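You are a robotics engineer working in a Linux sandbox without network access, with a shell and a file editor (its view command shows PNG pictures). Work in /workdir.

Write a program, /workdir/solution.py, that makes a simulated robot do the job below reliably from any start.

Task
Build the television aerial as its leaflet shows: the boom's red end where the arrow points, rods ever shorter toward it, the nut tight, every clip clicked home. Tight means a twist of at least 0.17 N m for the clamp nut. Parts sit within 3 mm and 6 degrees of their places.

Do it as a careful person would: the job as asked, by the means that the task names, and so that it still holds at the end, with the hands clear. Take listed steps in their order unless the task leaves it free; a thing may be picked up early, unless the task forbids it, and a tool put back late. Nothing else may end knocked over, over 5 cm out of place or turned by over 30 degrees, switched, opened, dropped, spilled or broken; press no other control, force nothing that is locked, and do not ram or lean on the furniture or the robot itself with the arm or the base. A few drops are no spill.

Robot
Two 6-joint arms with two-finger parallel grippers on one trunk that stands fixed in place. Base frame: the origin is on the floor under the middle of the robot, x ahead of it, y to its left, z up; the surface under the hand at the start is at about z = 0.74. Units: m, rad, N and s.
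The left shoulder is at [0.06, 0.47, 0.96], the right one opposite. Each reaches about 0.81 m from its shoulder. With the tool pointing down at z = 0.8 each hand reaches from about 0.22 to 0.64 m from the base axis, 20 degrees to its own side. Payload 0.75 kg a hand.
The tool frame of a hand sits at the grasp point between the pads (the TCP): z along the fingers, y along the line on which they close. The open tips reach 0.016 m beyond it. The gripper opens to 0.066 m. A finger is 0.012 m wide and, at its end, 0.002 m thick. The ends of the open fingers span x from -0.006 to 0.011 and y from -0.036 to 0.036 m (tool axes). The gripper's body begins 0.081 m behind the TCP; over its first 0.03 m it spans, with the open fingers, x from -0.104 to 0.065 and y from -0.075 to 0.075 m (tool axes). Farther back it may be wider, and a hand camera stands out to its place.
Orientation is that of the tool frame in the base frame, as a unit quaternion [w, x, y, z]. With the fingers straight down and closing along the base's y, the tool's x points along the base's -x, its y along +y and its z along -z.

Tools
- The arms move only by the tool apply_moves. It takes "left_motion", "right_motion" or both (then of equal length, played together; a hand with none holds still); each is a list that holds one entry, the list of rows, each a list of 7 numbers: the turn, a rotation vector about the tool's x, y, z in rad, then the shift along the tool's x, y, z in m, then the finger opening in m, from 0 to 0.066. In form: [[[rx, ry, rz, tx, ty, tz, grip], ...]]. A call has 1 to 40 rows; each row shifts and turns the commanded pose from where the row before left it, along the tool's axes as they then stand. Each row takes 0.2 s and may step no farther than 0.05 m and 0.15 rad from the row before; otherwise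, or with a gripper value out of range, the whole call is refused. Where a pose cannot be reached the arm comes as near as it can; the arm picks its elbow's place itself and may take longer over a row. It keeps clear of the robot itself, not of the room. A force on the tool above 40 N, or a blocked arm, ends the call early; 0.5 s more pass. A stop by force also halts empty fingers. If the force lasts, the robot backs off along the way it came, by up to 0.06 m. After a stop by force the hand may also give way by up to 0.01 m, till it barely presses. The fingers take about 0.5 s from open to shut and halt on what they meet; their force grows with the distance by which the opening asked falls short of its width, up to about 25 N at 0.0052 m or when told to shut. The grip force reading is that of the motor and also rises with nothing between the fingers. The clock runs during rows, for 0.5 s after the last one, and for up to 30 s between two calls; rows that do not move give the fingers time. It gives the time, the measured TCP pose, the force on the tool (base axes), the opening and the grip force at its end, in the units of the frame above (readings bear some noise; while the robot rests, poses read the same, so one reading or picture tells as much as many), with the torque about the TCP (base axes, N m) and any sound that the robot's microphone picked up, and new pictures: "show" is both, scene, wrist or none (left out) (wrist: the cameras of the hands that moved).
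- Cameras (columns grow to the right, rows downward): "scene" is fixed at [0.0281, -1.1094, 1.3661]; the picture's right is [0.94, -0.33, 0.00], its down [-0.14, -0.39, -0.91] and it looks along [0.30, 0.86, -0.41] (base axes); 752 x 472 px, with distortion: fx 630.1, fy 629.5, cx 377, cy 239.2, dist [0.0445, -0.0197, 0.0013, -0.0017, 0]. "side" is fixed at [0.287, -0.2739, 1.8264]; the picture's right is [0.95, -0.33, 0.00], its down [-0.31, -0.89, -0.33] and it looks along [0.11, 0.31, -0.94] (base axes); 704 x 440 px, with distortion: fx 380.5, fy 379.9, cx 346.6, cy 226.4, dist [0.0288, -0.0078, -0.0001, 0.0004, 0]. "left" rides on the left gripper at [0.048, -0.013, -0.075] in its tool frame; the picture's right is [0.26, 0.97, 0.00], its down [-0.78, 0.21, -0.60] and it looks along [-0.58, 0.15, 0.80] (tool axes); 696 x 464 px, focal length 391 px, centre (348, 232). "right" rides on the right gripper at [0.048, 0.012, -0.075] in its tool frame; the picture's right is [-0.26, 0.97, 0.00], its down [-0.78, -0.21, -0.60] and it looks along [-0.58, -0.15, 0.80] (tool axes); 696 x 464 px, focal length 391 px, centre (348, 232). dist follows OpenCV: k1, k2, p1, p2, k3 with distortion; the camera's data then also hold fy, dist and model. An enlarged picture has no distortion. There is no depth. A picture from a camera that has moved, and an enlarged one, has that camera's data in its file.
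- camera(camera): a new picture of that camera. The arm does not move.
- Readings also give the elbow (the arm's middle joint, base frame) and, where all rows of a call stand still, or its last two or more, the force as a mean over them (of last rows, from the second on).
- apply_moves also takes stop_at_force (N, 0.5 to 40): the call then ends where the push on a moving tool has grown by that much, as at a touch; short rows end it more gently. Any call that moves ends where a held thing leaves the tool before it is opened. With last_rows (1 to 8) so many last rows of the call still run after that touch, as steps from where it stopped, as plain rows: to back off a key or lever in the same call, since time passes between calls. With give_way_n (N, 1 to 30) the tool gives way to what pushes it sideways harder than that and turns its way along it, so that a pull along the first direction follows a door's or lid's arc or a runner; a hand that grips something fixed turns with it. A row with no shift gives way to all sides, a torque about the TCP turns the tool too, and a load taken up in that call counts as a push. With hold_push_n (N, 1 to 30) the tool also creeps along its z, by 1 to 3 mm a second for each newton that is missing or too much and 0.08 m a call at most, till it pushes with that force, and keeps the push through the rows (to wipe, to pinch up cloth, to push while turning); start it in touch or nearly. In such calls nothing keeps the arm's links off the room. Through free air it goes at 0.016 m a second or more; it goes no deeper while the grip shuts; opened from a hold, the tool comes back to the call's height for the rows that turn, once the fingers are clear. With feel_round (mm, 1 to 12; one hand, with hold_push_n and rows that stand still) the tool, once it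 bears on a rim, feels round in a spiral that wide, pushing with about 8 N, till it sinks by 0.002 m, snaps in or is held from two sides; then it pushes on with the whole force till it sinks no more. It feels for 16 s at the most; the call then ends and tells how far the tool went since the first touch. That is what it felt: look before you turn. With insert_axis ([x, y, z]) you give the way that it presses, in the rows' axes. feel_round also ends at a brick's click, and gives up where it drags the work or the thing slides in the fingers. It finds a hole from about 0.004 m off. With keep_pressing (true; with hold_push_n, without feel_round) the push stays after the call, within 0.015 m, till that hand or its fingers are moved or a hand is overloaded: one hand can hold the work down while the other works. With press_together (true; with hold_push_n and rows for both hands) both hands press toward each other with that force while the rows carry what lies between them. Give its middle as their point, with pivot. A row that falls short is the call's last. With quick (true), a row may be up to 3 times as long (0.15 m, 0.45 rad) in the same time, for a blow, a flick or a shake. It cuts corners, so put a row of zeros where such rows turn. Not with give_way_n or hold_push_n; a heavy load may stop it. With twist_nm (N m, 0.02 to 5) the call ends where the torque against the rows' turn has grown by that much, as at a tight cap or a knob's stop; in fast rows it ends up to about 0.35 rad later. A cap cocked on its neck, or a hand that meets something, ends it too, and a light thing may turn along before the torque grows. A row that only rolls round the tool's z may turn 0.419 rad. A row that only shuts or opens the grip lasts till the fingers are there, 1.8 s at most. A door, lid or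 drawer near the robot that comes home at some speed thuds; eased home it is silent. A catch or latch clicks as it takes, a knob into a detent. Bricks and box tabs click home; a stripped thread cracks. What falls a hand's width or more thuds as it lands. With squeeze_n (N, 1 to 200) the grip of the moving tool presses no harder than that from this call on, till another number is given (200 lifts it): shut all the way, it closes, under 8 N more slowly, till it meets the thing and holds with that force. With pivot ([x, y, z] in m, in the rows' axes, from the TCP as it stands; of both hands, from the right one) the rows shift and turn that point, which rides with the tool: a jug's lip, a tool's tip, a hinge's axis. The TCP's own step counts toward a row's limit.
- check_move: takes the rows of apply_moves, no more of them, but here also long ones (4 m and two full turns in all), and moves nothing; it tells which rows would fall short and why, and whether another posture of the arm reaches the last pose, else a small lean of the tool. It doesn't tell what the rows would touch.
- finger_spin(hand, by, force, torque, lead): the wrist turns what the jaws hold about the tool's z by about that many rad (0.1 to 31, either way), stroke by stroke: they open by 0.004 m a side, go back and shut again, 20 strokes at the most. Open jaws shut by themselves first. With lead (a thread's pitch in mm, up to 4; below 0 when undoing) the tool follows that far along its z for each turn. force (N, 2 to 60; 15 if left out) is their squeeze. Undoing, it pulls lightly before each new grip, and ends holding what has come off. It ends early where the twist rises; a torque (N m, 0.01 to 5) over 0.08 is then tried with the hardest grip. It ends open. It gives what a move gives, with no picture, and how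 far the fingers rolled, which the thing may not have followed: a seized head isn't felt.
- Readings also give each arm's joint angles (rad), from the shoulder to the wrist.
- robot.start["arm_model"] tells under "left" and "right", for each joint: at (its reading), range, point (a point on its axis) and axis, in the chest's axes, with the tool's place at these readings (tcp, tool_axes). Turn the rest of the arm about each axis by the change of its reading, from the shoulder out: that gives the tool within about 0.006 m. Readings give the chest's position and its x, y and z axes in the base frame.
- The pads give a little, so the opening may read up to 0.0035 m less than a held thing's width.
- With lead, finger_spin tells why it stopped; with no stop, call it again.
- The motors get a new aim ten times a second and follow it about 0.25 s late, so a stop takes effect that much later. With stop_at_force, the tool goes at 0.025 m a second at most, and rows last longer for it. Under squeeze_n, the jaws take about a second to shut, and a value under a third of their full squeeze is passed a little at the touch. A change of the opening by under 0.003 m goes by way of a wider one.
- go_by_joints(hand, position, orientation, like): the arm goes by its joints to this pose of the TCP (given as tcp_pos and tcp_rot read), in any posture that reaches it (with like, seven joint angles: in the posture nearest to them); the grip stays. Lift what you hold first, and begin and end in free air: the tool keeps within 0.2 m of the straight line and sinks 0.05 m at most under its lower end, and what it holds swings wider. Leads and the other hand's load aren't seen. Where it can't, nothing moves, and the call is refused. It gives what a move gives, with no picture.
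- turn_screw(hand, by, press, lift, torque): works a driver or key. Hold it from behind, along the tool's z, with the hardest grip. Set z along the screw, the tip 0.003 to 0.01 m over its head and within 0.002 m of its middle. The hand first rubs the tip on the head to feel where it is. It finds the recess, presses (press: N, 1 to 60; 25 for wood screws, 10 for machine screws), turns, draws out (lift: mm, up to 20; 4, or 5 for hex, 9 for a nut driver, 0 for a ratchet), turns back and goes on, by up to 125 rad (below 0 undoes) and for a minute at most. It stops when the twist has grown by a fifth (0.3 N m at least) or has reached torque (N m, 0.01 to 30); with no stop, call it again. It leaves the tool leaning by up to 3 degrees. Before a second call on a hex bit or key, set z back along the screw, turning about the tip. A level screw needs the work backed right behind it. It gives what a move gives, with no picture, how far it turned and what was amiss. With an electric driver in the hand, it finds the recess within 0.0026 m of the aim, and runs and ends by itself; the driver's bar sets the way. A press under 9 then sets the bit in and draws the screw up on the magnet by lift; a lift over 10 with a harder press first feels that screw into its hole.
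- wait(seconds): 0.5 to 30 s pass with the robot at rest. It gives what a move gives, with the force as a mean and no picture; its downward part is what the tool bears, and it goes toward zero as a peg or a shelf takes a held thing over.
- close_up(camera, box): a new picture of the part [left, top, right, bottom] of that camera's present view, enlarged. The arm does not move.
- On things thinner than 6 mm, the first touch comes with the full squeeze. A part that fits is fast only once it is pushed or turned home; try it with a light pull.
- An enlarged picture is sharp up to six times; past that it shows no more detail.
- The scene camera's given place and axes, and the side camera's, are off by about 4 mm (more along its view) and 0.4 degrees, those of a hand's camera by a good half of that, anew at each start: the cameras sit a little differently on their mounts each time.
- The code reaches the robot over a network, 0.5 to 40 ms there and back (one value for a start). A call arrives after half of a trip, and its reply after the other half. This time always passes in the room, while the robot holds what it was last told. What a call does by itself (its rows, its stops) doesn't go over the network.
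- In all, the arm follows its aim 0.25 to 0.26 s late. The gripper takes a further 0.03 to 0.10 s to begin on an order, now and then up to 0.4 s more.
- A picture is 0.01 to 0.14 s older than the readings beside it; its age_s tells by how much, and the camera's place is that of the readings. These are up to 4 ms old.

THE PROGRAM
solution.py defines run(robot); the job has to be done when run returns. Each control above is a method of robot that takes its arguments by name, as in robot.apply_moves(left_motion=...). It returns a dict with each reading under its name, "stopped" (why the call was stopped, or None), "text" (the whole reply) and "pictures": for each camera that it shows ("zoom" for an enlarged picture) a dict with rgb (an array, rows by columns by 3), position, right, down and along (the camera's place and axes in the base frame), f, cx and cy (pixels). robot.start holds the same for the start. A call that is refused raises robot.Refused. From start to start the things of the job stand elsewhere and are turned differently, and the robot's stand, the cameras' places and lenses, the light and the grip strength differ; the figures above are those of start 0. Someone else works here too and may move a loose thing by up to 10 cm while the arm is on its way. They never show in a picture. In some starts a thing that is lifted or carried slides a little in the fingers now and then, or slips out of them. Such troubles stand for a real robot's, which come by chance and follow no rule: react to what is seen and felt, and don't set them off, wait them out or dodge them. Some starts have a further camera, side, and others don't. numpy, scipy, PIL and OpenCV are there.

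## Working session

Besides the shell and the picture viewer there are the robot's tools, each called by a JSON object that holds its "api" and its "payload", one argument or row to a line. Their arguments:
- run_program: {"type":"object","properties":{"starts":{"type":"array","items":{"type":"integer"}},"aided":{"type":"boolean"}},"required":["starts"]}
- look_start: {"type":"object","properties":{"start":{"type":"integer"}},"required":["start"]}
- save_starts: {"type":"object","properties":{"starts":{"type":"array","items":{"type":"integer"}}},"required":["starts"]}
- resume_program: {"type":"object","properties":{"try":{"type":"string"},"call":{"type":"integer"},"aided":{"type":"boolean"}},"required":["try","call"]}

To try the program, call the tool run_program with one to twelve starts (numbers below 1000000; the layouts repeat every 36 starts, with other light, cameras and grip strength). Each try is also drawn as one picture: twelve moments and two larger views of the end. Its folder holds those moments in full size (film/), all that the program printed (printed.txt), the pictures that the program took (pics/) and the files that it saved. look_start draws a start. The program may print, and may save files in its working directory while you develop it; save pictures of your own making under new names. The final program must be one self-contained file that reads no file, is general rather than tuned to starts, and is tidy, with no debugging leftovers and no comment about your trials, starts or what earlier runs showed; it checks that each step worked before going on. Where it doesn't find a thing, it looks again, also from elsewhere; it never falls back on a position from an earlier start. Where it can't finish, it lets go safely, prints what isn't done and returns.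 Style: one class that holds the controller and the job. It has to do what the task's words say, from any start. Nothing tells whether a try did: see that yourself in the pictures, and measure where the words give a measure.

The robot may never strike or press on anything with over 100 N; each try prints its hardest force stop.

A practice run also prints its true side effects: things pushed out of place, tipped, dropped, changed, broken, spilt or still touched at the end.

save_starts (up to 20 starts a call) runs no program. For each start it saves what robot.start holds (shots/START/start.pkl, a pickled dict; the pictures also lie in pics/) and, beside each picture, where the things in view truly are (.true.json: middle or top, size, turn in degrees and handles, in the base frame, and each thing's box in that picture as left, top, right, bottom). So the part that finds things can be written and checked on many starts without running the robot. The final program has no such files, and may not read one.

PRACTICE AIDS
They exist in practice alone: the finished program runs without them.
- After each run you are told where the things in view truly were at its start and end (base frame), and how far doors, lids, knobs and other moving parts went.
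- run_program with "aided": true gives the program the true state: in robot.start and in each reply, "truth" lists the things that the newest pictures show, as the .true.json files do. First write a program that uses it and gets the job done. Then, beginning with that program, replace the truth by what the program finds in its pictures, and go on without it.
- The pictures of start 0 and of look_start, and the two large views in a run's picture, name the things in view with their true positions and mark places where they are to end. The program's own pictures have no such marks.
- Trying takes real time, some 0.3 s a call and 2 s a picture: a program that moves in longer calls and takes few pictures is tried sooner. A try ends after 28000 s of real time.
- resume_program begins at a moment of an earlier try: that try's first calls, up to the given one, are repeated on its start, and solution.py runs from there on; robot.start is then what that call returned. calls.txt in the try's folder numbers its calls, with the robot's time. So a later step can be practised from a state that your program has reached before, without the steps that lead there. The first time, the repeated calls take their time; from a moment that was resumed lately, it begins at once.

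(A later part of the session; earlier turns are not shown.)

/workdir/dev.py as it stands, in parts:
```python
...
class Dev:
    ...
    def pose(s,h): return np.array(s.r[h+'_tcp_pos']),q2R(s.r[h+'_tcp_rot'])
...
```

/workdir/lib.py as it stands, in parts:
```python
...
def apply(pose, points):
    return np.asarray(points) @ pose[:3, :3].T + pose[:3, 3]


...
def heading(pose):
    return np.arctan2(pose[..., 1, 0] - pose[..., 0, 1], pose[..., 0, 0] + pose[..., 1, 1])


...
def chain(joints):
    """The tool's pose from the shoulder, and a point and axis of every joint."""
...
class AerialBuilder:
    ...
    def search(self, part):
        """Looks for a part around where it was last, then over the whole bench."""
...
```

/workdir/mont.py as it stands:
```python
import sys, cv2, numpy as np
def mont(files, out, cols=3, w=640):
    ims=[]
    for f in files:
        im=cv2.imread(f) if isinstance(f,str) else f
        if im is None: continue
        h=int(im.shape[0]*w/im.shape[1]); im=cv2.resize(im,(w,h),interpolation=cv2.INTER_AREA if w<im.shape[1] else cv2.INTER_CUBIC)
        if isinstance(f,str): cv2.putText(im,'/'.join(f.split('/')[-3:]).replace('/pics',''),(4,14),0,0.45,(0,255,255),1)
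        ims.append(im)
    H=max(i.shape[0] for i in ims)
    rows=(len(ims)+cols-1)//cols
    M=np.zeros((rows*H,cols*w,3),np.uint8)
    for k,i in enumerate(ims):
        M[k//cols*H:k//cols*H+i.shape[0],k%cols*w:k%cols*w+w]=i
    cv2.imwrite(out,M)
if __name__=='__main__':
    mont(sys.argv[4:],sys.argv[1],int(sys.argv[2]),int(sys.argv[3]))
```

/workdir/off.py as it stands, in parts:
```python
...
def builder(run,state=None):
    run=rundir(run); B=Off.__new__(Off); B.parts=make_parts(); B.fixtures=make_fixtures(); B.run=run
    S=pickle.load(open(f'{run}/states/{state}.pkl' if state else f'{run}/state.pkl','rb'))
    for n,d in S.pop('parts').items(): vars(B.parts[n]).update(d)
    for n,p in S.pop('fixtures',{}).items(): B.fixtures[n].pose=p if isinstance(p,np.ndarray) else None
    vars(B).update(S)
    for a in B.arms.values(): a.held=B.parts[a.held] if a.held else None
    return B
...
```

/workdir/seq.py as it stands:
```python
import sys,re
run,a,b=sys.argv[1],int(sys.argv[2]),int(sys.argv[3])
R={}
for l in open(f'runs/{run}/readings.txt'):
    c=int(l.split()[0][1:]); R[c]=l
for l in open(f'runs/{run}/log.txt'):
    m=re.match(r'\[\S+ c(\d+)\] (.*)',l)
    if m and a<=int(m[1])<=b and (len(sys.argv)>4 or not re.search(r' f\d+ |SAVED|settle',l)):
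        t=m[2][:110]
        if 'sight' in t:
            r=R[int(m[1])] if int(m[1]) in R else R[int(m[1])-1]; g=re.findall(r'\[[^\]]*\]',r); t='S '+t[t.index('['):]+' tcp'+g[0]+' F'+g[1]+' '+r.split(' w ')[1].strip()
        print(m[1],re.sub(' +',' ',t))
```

```bash
cd /workdir; export OMP_NUM_THREADS=1; grep -h "out of reach" runs/0*/log.txt | sed 's/[0-9.]\+/N/g' | cut -c1-200 | sort | uniq -c | sort -rn | head; python3 seq.py 038_start6 514 534 all | cut -c1-150;  python3 seq.py 038_start5 495 760 | grep -v "^[0-9]* S \|off \|gripped" | cut -c1-170
```

```text
    299 [N cN]    ROBOT ['right hand out of reach, approached as far as the arm can: row N (row N: joint N at its end (N is at the shoulder); short by N m and N rad)']
     17 [N cN]    ROBOT ["left hand out of reach, approached as far as the arm can: row N (row N: the arm would meet the robot's body; short by N m and N rad)"]
      4 [N cN]    ROBOT ["right hand out of reach, approached as far as the arm can: row N (row N: the arm would meet the robot's body; short by N m and N rad)"]
      3 [N cN]    ROBOT ['right hand out of reach, approached as far as the arm can: row N (row N: joint N at its end (N is at the shoulder); short by N m and N rad)', 'stopped in row N (right hand): the torq
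      1 [N cN]    ROBOT ['left hand out of reach, approached as far as the arm can: row N (row N: the arm is stretched; short by N m and N rad)']
      1 [N cN]    ROBOT ["left hand out of reach, approached as far as the arm can: row N (row N: the arm can't take that pose from this posture; short by N m and N rad)"]
514  f267 track purple director v [200] 0.60 of 186 [ 0.4 -0.3 -1.6 2.3 -2.1 4. ]
514 SAVED real 1187 cpu 89 MB 527
514 seat purple director left 0.955 [ 1. 0.3 -100. ]
515  f268 track purple director v [201] 0.53 of 128 [ 0.6 -0.3 -3.2 -1.5 -0. 4.3]
516  f269 track purple director v [201, 202] 0.52 of 178 [ 0.7 -0.8 -0.2 -1.9 -1.9 -0.8]
517  settle [ 0.4 0.1 0.7 -1. 1.8 6.1]
518 gripped purple director 10.6 12 33.1
518  off [ 0.2 0.2 -0.5 0.9 -1.8 -2.1]
519  f270 hold purple director v [203] 0.53 of 203 [ 0. 0.3 -0.5 -8.8 -8. -2. ]
521  f271 hold purple director v [204] 0.49 of 203 [-0.2 -0. -0.3 2. 6.4 0.5]
521  f272 track foot v [204] 0.24 of 934 [-1.3 0.6 0.2 0.6 11. 13. ]
521 TROUBLE the foot is not where it was
521 SAVED real 1204 cpu 90 MB 527
527  f273 track purple director v [205] 0.58 of 126 [ 1.5 -2.3 -0.3 0.8 3.1 26.9]
533  f274 find foot v [209, 210] 0.56 of 1506 [0.]
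533 SAVED real 1248 cpu 102 MB 527
533 seat purple director left 0.835 [ 0.4 -0.5 -100. ]
498 seat green director left 1.68 [ 13.1 1.2 -99.1]
513  ROBOT ['heard: snap']
515  ROBOT ['heard: snap']
516  ROBOT ['heard: pop']
518 DONE green director
518 seat blue director left 2.03 [ 13.1 1.6 -99.1]
546 rests blue director
550 DONE blue director
550 press blue director 6 7
555  ROBOT ['heard: snap']
559 seat purple director left 0.779 [ -0.2 0.6 -100. ]
610  ROBOT ['heard: snap']
615 DONE purple director
615 seat grey director left 0.607 [ 0. 1. -100.]
630  ROBOT ['heard: snap']
635 DONE grey director
635 seat dipole right 3.05 [ -0.9 26.4 -96.5]
650  ROBOT ['heard: snap']
655 DONE dipole
655 seat balun right 0.583 [ 0. 0.3 -100. ]
656 TROUBLE the balun is not where it was
661 seat balun right 0.584 [ 0. 0.3 -100. ]
678 DONE balun
678 seat cover right 0.151 [ -0.1 1.1 -100. ]
679 TROUBLE the cover is not where it was
684 seat cover right 0.151 [ -0.1 1.1 -100. ]
707  ROBOT ['heard: snap']
712 DONE cover
712 seat bracket right 0.154 [ -0.7 0.9 -100. ]
713 TROUBLE the bracket is not where it was
```

```bash
cd /workdir; export OMP_NUM_THREADS=1; grep -c "at its end" runs/038*/log.txt; grep -h "at its end" runs/038*/log.txt | head -3 | cut -c1-250; grep "heard\|rests\|press\|DONE" runs/038_start5/log.txt | cut -c1-80 | tr '\n' ';' | sed 's/  */ /g; s/ROBOT//g; s/\[[0-9.]* c/[c/g'; echo; grep -E "^c51[0-8] " runs/038_start5/readings.txt | cut -c1-200; cat > tmp/body.py <<'E'
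from off import *
import re
W=[];bad=[]
for d in sorted(glob.glob('runs/03[5-8]_*')):
    try: calls={int(m[1]) for l in open(d+'/log.txt') if "robot's body" in l for m in [re.search(r' c(\d+)\]',l)]}
    except Exception: continue
    for l in open(d+'/readings.txt'):
        g=re.findall(r'\[([^\]]*)\]',l); q=np.radians([float(x) for x in g[3].split()]); s=1 if l.split()[2]=='l' else -1
        t,p,a=chain(q); sh=np.array([.06,.47*s,.96]); w=p[3]+sh; tcp=t[:3,3]+sh
        cam=apply(t,[.06,0,-.09])+sh; hs=apply(t,[-.106,0,-.125])+sh
        row=[*w,*tcp,*cam,*hs]
        if int(l.split()[0][1:]) in calls: print(d[5:],l.split()[0],s,(np.array(row)*1e3).round())
        else: W.append(row)
W=np.array(W)*1e3
for y0 in range(0,400,50):
    k=(np.abs(W[:,1])>=y0)&(np.abs(W[:,1])<y0+50); print(y0,k.sum(),W[k][np.argsort(W[k,0])[0]].round())
E
PYTHONPATH=. python3 tmp/body.py
```

```text
runs/038_start1/log.txt:0
runs/038_start11/log.txt:0
runs/038_start14/log.txt:0
runs/038_start17/log.txt:0
runs/038_start2/log.txt:0
runs/038_start3/log.txt:0
runs/038_start5/log.txt:0
runs/038_start6/log.txt:0
[c98]  ['heard: snap'];[c100]  ['heard: pop', 'stopped in row 6 (right hand): the force o;[c124]  ['heard: snap'];[c129] DONE knob;[c156] DONE boom;[c176] DONE washer;[c193] DONE nut;[c336] rests red director;[c340] DONE red director;[c340] press red director 1 2;[c347]  ['heard: snap'];[c387]  ['heard: snap'];[c392] DONE brown director;[c427]  ['heard: snap'];[c432] DONE orange director;[c484] rests yellow director;[c488] DONE yellow director;[c488] press yellow director 4 5;[c494]  ['heard: snap'];[c513]  ['heard: snap'];[c515]  ['heard: snap'];[c516]  ['heard: pop'];[c518] DONE green director;[c546] rests blue director;[c550] DONE blue director;[c550] press blue director 6 7;[c555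]  ['heard: snap'];[c610]  ['heard: snap'];[c615] DONE purple director;[c630]  ['heard: snap'];[c635] DONE grey director;[c650]  ['heard: snap'];[c655] DONE dipole;[c678] DONE balun;[c707]  ['heard: snap'];[c712] DONE cover;
c511 1015.0 l [406.1  23.5 833.1] F [ 3.6 -3.4  4.8] T [24. 20.  5.] q [-55.3  48.3  58.5   8.5  67.9 129.2] w 10.9 33
c513 1016.5 l [406.2  23.3 831.3] F [  8.6 -11.7  10.4] T [18. 34. -1.] q [-55.4  48.3  58.8   8.7  67.4 129. ] w 10.9 33
c515 1017.5 l [405.9  23.6 831.1] F [ 2.  -1.1  8.7] T [-26. -20.  -5.] q [-55.4  48.3  58.9   8.7  67.4 129. ] w 10.9 33
c516 1018.4 l [407.   27.  831.1] F [ 2.6  0.4 10.4] T [-7. -3.  0.] q [-55.1  48.3  58.9   8.8  68.  129.1] w 29.2 0
c517 1019.7 l [399.9  24.9 856.3] F [-0.4  0.6 -7.2] T [-19. -23.  -7.] q [-55.8  45.9  58.4   8.6  70.8 128.8] w 29.8 0
c518 1020.7 l [392.9  24.  893.1] F [-0.1  1.8 -7. ] T [-15. -22.  -4.] q [-56.5  43.2  56.2   8.4  75.8 128.8] w 65.8 0Traceback (most recent call last):
  File "/workdir/tmp/body.py", line 1, in <module>
    from off import *
  File "/workdir/off.py", line 2, in <module>
    import pickle, numpy as np, cv2, sys, glob, time, os
ModuleNotFoundError: No module named 'cv2'
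```

```bash
cd /workdir; export OMP_NUM_THREADS=1; grep -B1 -A2 "TROUBLE" runs/038_start5/log.txt | grep -v SAVED | cut -c1-140 | tail -24; python3 - <<'E'
from off import *
for run,pairs in (('038_start5',[(655,661,'balun'),(678,684,'cover')]),('038_start6',[(514,533,'foot'),(466,481,'foot')])):
    for a,b,n in pairs:
        try:
            A,B=builder(run,a),builder(run,b); print(run,n,A.parts[n].pose[:3,3]*1e3,np.degrees(heading(A.parts[n].pose)),B.parts[n].pose[:3,3]*1e3,np.degrees(heading(B.parts[n].pose)))
        except Exception as e: print(e)
E
```

```text
[253.8 c99]  f55 track foot v [55, 56] 0.33 of 652 [  1.1   0.5   1.9   2.1 -28.1  -2.2]
[253.8 c99] TROUBLE the foot is not where it was
[255.6 c100]    ROBOT ['heard: pop', 'stopped in row 6 (right hand): the force on the tool passed its limit at 40 N (the readings are from a
[255.6 c100] TROUBLE the arm was stopped: stopped in row 6 (right hand): the force on the tool passed its limit at 40 N (the readings are fr
[268.9 c106]  f56 track knob v [57] 0.76 of 78 [-0.1 -0.7  1.7  1.   5.   4.3]
--
[819.4 c395]  f206 track orange director v [156, 157] 0.03 of 159 [ 0.7 -0.2 -0.3  0.2 -0.   4.5]
[819.4 c395] TROUBLE the orange director is not where it was
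[834.9 c400]  f207 find orange director v [158, 162] 0.70 of 77 [0.]
--
[1201.4 c656]  f390 track balun v [270] 0.01 of 232 [ 4.  -1.5  0.1 -0.1  0.6 -4.1]
[1201.4 c656] TROUBLE the balun is not where it was
[1213.3 c661]  f391 find balun v [272, 275] 0.44 of 145 [0.]
--
[1247.8 c679]  f405 track cover v [284] 0.30 of 119 [ -2.9  -1.4  -1.5   0.5   1.5 208.3]
[1247.8 c679] TROUBLE the cover is not where it was
[1260.1 c684]  f406 find cover v [285, 289] 0.88 of 103 [0.]
--
[1300.1 c713]  f430 track bracket v [303] 0.02 of 366 [ -0.9   6.9  -0.2  -0.7  -2.9 -21.4]
[1300.1 c713] TROUBLE the bracket is not where it was
[Errno 2] No such file or directory: '/workdir/runs/038_start5/states/661.pkl'
[Errno 2] No such file or directory: '/workdir/runs/038_start5/states/684.pkl'
038_start6 foot [426.46 -95.26 741.03] 86.06207130881933 [424.87 -94.91 743.  ] 88.81913511735097
038_start6 foot [426.46 -95.26 741.03] 86.06207130881933 [426.46 -95.26 741.03] 86.06207130881933
```

```bash
cd /workdir; export OMP_NUM_THREADS=1; cp tmp/body.py body.py; python3 body.py; grep -c "heard: pop" runs/038*/log.txt; python3 seq.py 038_start14 30 75 all | cut -c1-170
```

```text
036_start11 c29 -1 [146. -16. 918. 301. -12. 792. 232. -74. 848. 202.  91. 873.]
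036_start11 c30 -1 [146. -17. 918. 300. -14. 792. 231. -75. 848. 202.  90. 872.]
036_start14 c28 1 [ 144.   -9.  919.  302.    6.  798.  228.   59.  856.  208. -109.  867.]
036_start14 c29 1 [ 144.   -9.  920.  301.    7.  799.  228.   60.  857.  208. -109.  867.]
036_start6 c230 1 [ 147.   -3.  899.  308.  -19.  782.  239.   48.  832.  202. -115.  862.]
036_start6 c231 1 [ 147.   -5.  898.  309.  -21.  781.  239.   46.  830.  202. -117.  861.]
036_start6 c234 1 [ 142.   -9.  916.  302.  -24.  798.  233.   43.  848.  196. -120.  878.]
036_start6 c235 1 [ 142.   -8.  917.  302.  -23.  798.  234.   43.  849.  195. -120.  876.]
038_start1 c599 1 [141. 135. 969. 264. 130. 812. 161. 130. 846. 270. 137. 975.]
038_start11 c29 -1 [148. -14. 919. 301. -11. 791. 232. -72. 847. 204.  93. 872.]
038_start11 c30 -1 [147. -15. 918. 300. -12. 790. 232. -73. 847. 203.  92. 871.]
038_start6 c226 1 [ 146.   -3.  900.  307.  -17.  783.  237.   49.  833.  201. -114.  862.]
038_start6 c227 1 [ 146.   -5.  899.  307.  -19.  782.  238.   47.  831.  201. -116.  861.]
038_start6 c230 1 [ 141.   -6.  911.  302.  -18.  792.  232.   47.  843.  196. -116.  870.]
038_start6 c231 1 [ 141.   -6.  911.  302.  -19.  793.  233.   47.  845.  196. -117.  870.]
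038_start6 c475 1 [195.  85. 923. 324. 194. 817. 309. 105. 876. 167. 197. 863.]
038_start6 c476 1 [194.  85. 922. 324. 193. 816. 308. 104. 875. 167. 196. 863.]
038_start6 c477 1 [194.  85. 922. 324. 193. 816. 309. 104. 875. 167. 196. 862.]
038_start6 c489 1 [232.   9. 941. 283.  97. 769. 314.  31. 849. 155.  88. 872.]
038_start6 c490 1 [232.   9. 941. 283.  97. 769. 314.  31. 849. 155.  88. 872.]
038_start6 c491 1 [231.   9. 940. 282.  98. 768. 313.  31. 848. 155.  88. 871.]
0 2162 [ 145.   -5.  900.  306.  -17.  782.  237.   49.  833.  200. -115.  859.]
50 2821 [ 180.   69. 1029.  307.  174.  915.  293.   86.  978.  152.  179.  967.]
100 672 [  99.  134. 1040.  221.  126.  882.  119.  127.  917.  228.  136. 1046.]
150 438 [266. 199. 989. 270. 257. 798. 271. 288. 902. 262. 119. 886.]
200 501 [ 218.  229. 1112.  212.  264.  916.  213.  307. 1015.  219.  138. 1020.]
250 440 [ 218.  291. 1092.  228.  274.  893.  179.  322.  977.  300.  214. 1028.]
300 523 [ 246. -347. 1039.  271. -341.  841.  319. -352.  937.  151. -329.  952.]
350 309 [ 238.  381. 1129.  224.  402.  930.  179.  423. 1027.  323.  335. 1042.]
runs/038_start1/log.txt:2
runs/038_start11/log.txt:0
runs/038_start14/log.txt:0
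runs/038_start17/log.txt:0
runs/038_start2/log.txt:0
runs/038_start3/log.txt:0
runs/038_start5/log.txt:2
runs/038_start6/log.txt:0
31  f24 find boom v [34, 35] 0.73 of 214 [0.]
31 shift boom left 3.04 [327.9 33.7 755.6] 90.2
33  f25 track boom v [36] 0.83 of 380 [-0.3 -1. 0.7 -1.7 7.5 3.5]
34  f26 track boom v [36, 37] 0.87 of 414 [-0.4 -0.4 0. -0.1 9.4 0.1]
35  settle [ 1.8 1.8 -0.5 6.7 -1.6 1. ]
36  settle [ 1.8 0.2 2.5 -1.1 -4.7 2.1]
37  settle [ 1.8 0.6 1.9 -0.2 -6.1 2.9]
38 gripped boom 14.8 15 28.5
38  off [-0.2 -1.6 -1.8 5.1 2.8 -3.2]
39  f27 hold boom v [38] 0.68 of 395 [-1.2 -0.3 0.2 17.1 -1.9 -3.2]
41  f28 hold boom v [39] 0.82 of 394 [-0.1 0. 0.1 -0.1 -1. 0.9]
46  f29 track boom v [40] 0.84 of 377 [-0.7 1.2 2.1 2.8 -8.2 0.9]
46 SAVED real 189 cpu 48 MB 517
46 shift low reflector right 4.09 [ 278.5 -116.5 739.6] 0.223
48  f30 track low reflector v [41] 0.59 of 156 [-0.2 -0.1 -1.6 -2.4 -0.2 0.5]
49  f31 track low reflector v [41, 42] 0.61 of 218 [0.8 0.6 1. 1.8 1.3 1.1]
50  settle [ 2.6 0.1 1.3 1.2 -1.5 -4.7]
51  settle [ 3.1 -0.7 1.9 -2.4 -4.5 -4.6]
52  settle [ 1.9 -0.3 1.4 0.6 -0.7 -7.6]
53 gripped low reflector 11 12 28.9
53  off [ 1.2 -2.4 -1.3 3.2 3.3 9.4]
54  f32 hold low reflector v [43] 0.49 of 220 [ -1.1 -0. -0.3 5.4 -10.6 -0. ]
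56  f33 hold low reflector v [44] 0.57 of 222 [ 0.1 0. -0. -6.1 3.2 -1.7]
61  f34 track low reflector v [45] 0.67 of 160 [-0.2 -0.2 -0.2 -2.3 -1.7 2.5]
61 SAVED real 218 cpu 50 MB 517
61 shift cover right 5.31 [ 553.8 -190.5 747.6] 90.2
62  f35 track cover v [46] 0.90 of 140 [ 1. 0.9 -0.6 1.2 2.2 -1.1]
63  f36 track cover v [46, 47] 0.90 of 183 [ 0.5 0.2 0.4 0.4 -0.4 1.2]
64  settle [-0.1 -0.9 -0.4 1.4 0. 0.5]
65 gripped cover 38.2 39 29.1
65  off [-1.5 -0.3 -0.1 2.8 -0.5 1. ]
66  f37 hold cover v [48] 0.73 of 226 [ 0.5 0.1 0.2 -12. 16.1 -2.6]
69  f38 hold cover v [49] 0.77 of 226 [ 0.1 0. -0.1 5.2 2.2 -0.1]
74  f39 track cover v [50] 0.91 of 151 [-0.3 -0.2 1. -0.1 -1.4 16.9]
74 SAVED real 248 cpu 52 MB 517
74 shift knob right 5.24 [ 403.8 -191.1 747.6] -59.8
75  f40 track knob v [51] 0.84 of 67 [ 0.7 0.5 -0.8 -0.4 -0. -7.7]
```

```bash
cd /workdir; export OMP_NUM_THREADS=1; python3 seq.py 038_start14 14 32 all | cut -c1-200; grep -E "^c(1[6-9]|2[0-6]) " runs/038_start14/readings.txt | cut -c1-200; grep -h "left the\|leaves" runs/0*/log.txt | cut -c1-250 | head; python3 off.py 038_start14 v28 v29 v30 v31 v32 v33
```

```text
15 hand left [100.5 102.9 96.5] [-0.9 2.2 -2.6 -2.2 -3.3 0.1] 0.623
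15 hand right [ 99.4 102. 98.6] [ 1.2 -1.3 -0.3 3.7 1.4 -2.4] 0.609
15 calibrated 1263 0.376
15  f0 find foot v [26, 27] 0.67 of 0 [0.]
15  f1 fixture pink mat v [26, 27] 0.73 of 118 [0.]
15  f2 fixture cream mat v [26, 27] 0.00 of 0 [0.]
15  f3 fixture cradle v [26, 27] 0.00 of 0 [0.]
15  f4 find boom v [26, 27] 0.67 of 0 [0.]
15  f5 find dipole v [3, 17] 0.58 of 189 [0.]
15  f6 find bracket v [15, 16] 0.55 of 57 [0.]
15  f7 find cover v [6, 19] 0.84 of 61 [0.]
15  f8 find balun v [11, 17] 0.36 of 103 [0.]
15  f9 find knob v [17, 15] 0.85 of 32 [0.]
15  f10 find nut v [15, 4] 0.78 of 43 [0.]
15  f11 find washer v [11, 4] 0.64 of 19 [0.]
15  f12 find low reflector v [17, 11] 0.57 of 105 [0.]
15  f13 find high reflector v [23, 3] 0.58 of 77 [0.]
15  f14 find brown director v [16, 0] 0.61 of 74 [0.]
15  f15 find red director v [26, 0] 0.57 of 58 [0.]
15  f16 find orange director v [18, 14] 0.57 of 69 [0.]
15  f17 find yellow director v [20, 0] 0.61 of 59 [0.]
15  f18 find green director v [22, 20] 0.58 of 43 [0.]
15  f19 find blue director v [16, 8] 0.63 of 59 [0.]
15  f20 find purple director v [16, 26] 0.55 of 72 [0.]
15  f21 find grey director v [22, 10] 0.54 of 47 [0.]
15 MISSING []
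15 SAVED real 85 cpu 36 MB 517
15 shift boom left 29.1 [329.5 33.7 760.2] 90.2
17  f22 track boom v [28] 0.85 of 389 [ 0.1 -2.1 1.5 1.1 14.2 1.9]
18  f23 track boom v [28, 29] 0.88 of 382 [ 0. -0.9 -0.1 3.8 8.3 -1.3]
19  settle [ 0.5 -0.1 -0.1 0.3 0.5 -3.8]
20 gripped boom 14.6 15 28.8
20  off [ 0.2 -0.3 0.1 -1.9 0.9 2.3]
21 TROUBLE the boom has slipped out of the fingers
21 SAVED real 113 cpu 37 MB 517
22  ROBOT ['stopped in row 3 (left hand): the held thing left the tool; the commanded pose is now the measured 
22 TROUBLE the arm was stopped: stopped in row 3 (left hand): the held thing left the tool; the commanded pose is
22 SAVED real 114 cpu 37 MB 517
31  f24 find boom v [34, 35] 0.73 of 214 [0.]
31 shift boom left 3.04 [327.9 33.7 755.6] 90.2
c16 73.3 l [379.8 285.1 948.8] F [-2.6  0.5  0.8] T [-1. -7.  1.] q [-22.7   9.9 100.9 -13.1  76.2 -58.8] w 66.1 0
c16 73.3 r [ 299.6 -499.4 1019.9] F [10.7 -0.2  1.1] T [  8. -33.  -4.] q [ -7.4 -21.6 119.4   0.9  82.3  -5.7] w 66.1 0
c17 75.9 l [391.5 110.2 832.4] F [ 2.3 -2.1  5.3] T [20. 26. -4.] q [ -46.5   32.8   87.3   -3.1   54.2 -124.1] w 66.1 0
c18 77.3 l [391.1 102.8 788. ] F [-6.8  8.8  3.5] T [30. 21. -5.] q [ -47.    38.6   86.4   -4.    50.  -123.6] w 32.9 0
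c19 79.3 l [390.5  97.4 763.7] F [-1.4  1.1 -2.6] T [-12.  -3.   2.] q [ -47.4   42.2   85.    -4.5   48.3 -123.6] w 32.9 0
c20 80.4 l [390.7  97.6 763.7] F [ 2.4 -0.7  0.7] T [ 6. 15.  2.] q [ -47.4   42.2   85.    -4.4   48.3 -123.6] w 14.6 29
c21 81.9 l [389.7  97.9 803. ] F [-1.   0.2 -6.7] T [-30. -18.  -1.] q [ -47.4   37.6   84.9   -4.1   52.8 -124.4] w 1.3 0
c22 83.0 l [390.   97.5 803.5] F [ 0.1 -1.  -0.4] T [10.  3. -4.] q [ -47.4   37.6   84.8   -4.1   52.9 -124.3] w 0.0 22
c23 84.4 l [390.   97.6 803.5] F [ 0.6 -1.4 -0.2] T [12.  3. -4.] q [ -47.4   37.6   84.8   -4.1   52.9 -124.3] w 0.0 23
c24 85.3 l [389.9  97.5 803.5] F [ 0.2 -0.5  0.9] T [12. -1. -5.] q [ -47.4   37.6   84.8   -4.2   52.9 -124.3] w 20.0 0
c25 86.6 l [389.  102.1 828.9] F [-0.8  0.5 -7.1] T [-26. -19.   1.] q [ -47.2   34.8   84.4   -3.5   56.8 -124.8] w 20.0 0
c26 90.0 l [ 298.7  500.1 1020.1] F [ 1.1 -1.3 -6.8] T [ -4. -38.  -1.] q [  5.7 -21.5 119.3   3.9  81.6   6.2] w 20.0 0
[2606.4 c1356]    ROBOT ['stopped in row 2 (right hand): the held thing left the tool; the commanded pose is now the measured one']
[2606.4 c1356] TROUBLE the arm was stopped: stopped in row 2 (right hand): the held thing left the tool; the commanded pose is now the measured one
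[2717.6 c1415]    ROBOT ['stopped in row 7 (right hand): the held thing left the tool; the commanded pose is now the measured one']
[2717.6 c1415] TROUBLE the arm was stopped: stopped in row 7 (right hand): the held thing left the tool; the commanded pose is now the measured one
[2891.3 c1510]    ROBOT ['stopped in row 7 (right hand): the held thing left the tool; the commanded pose is now the measured one']
[2891.3 c1510] TROUBLE the arm was stopped: stopped in row 7 (right hand): the held thing left the tool; the commanded pose is now the measured one
[3001.1 c1569]    ROBOT ['stopped in row 2 (right hand): the held thing left the tool; the commanded pose is now the measured one']
[3014.8 c1581]    ROBOT ['stopped in row 1 (right hand): the held thing left the tool; the commanded pose is now the measured one']
[3014.8 c1581] TROUBLE the arm was stopped: stopped in row 1 (right hand): the held thing left the tool; the commanded pose is now the measured one
[83.0 c22]    ROBOT ['stopped in row 3 (left hand): the held thing left the tool; the commanded pose is now the measured one']
```

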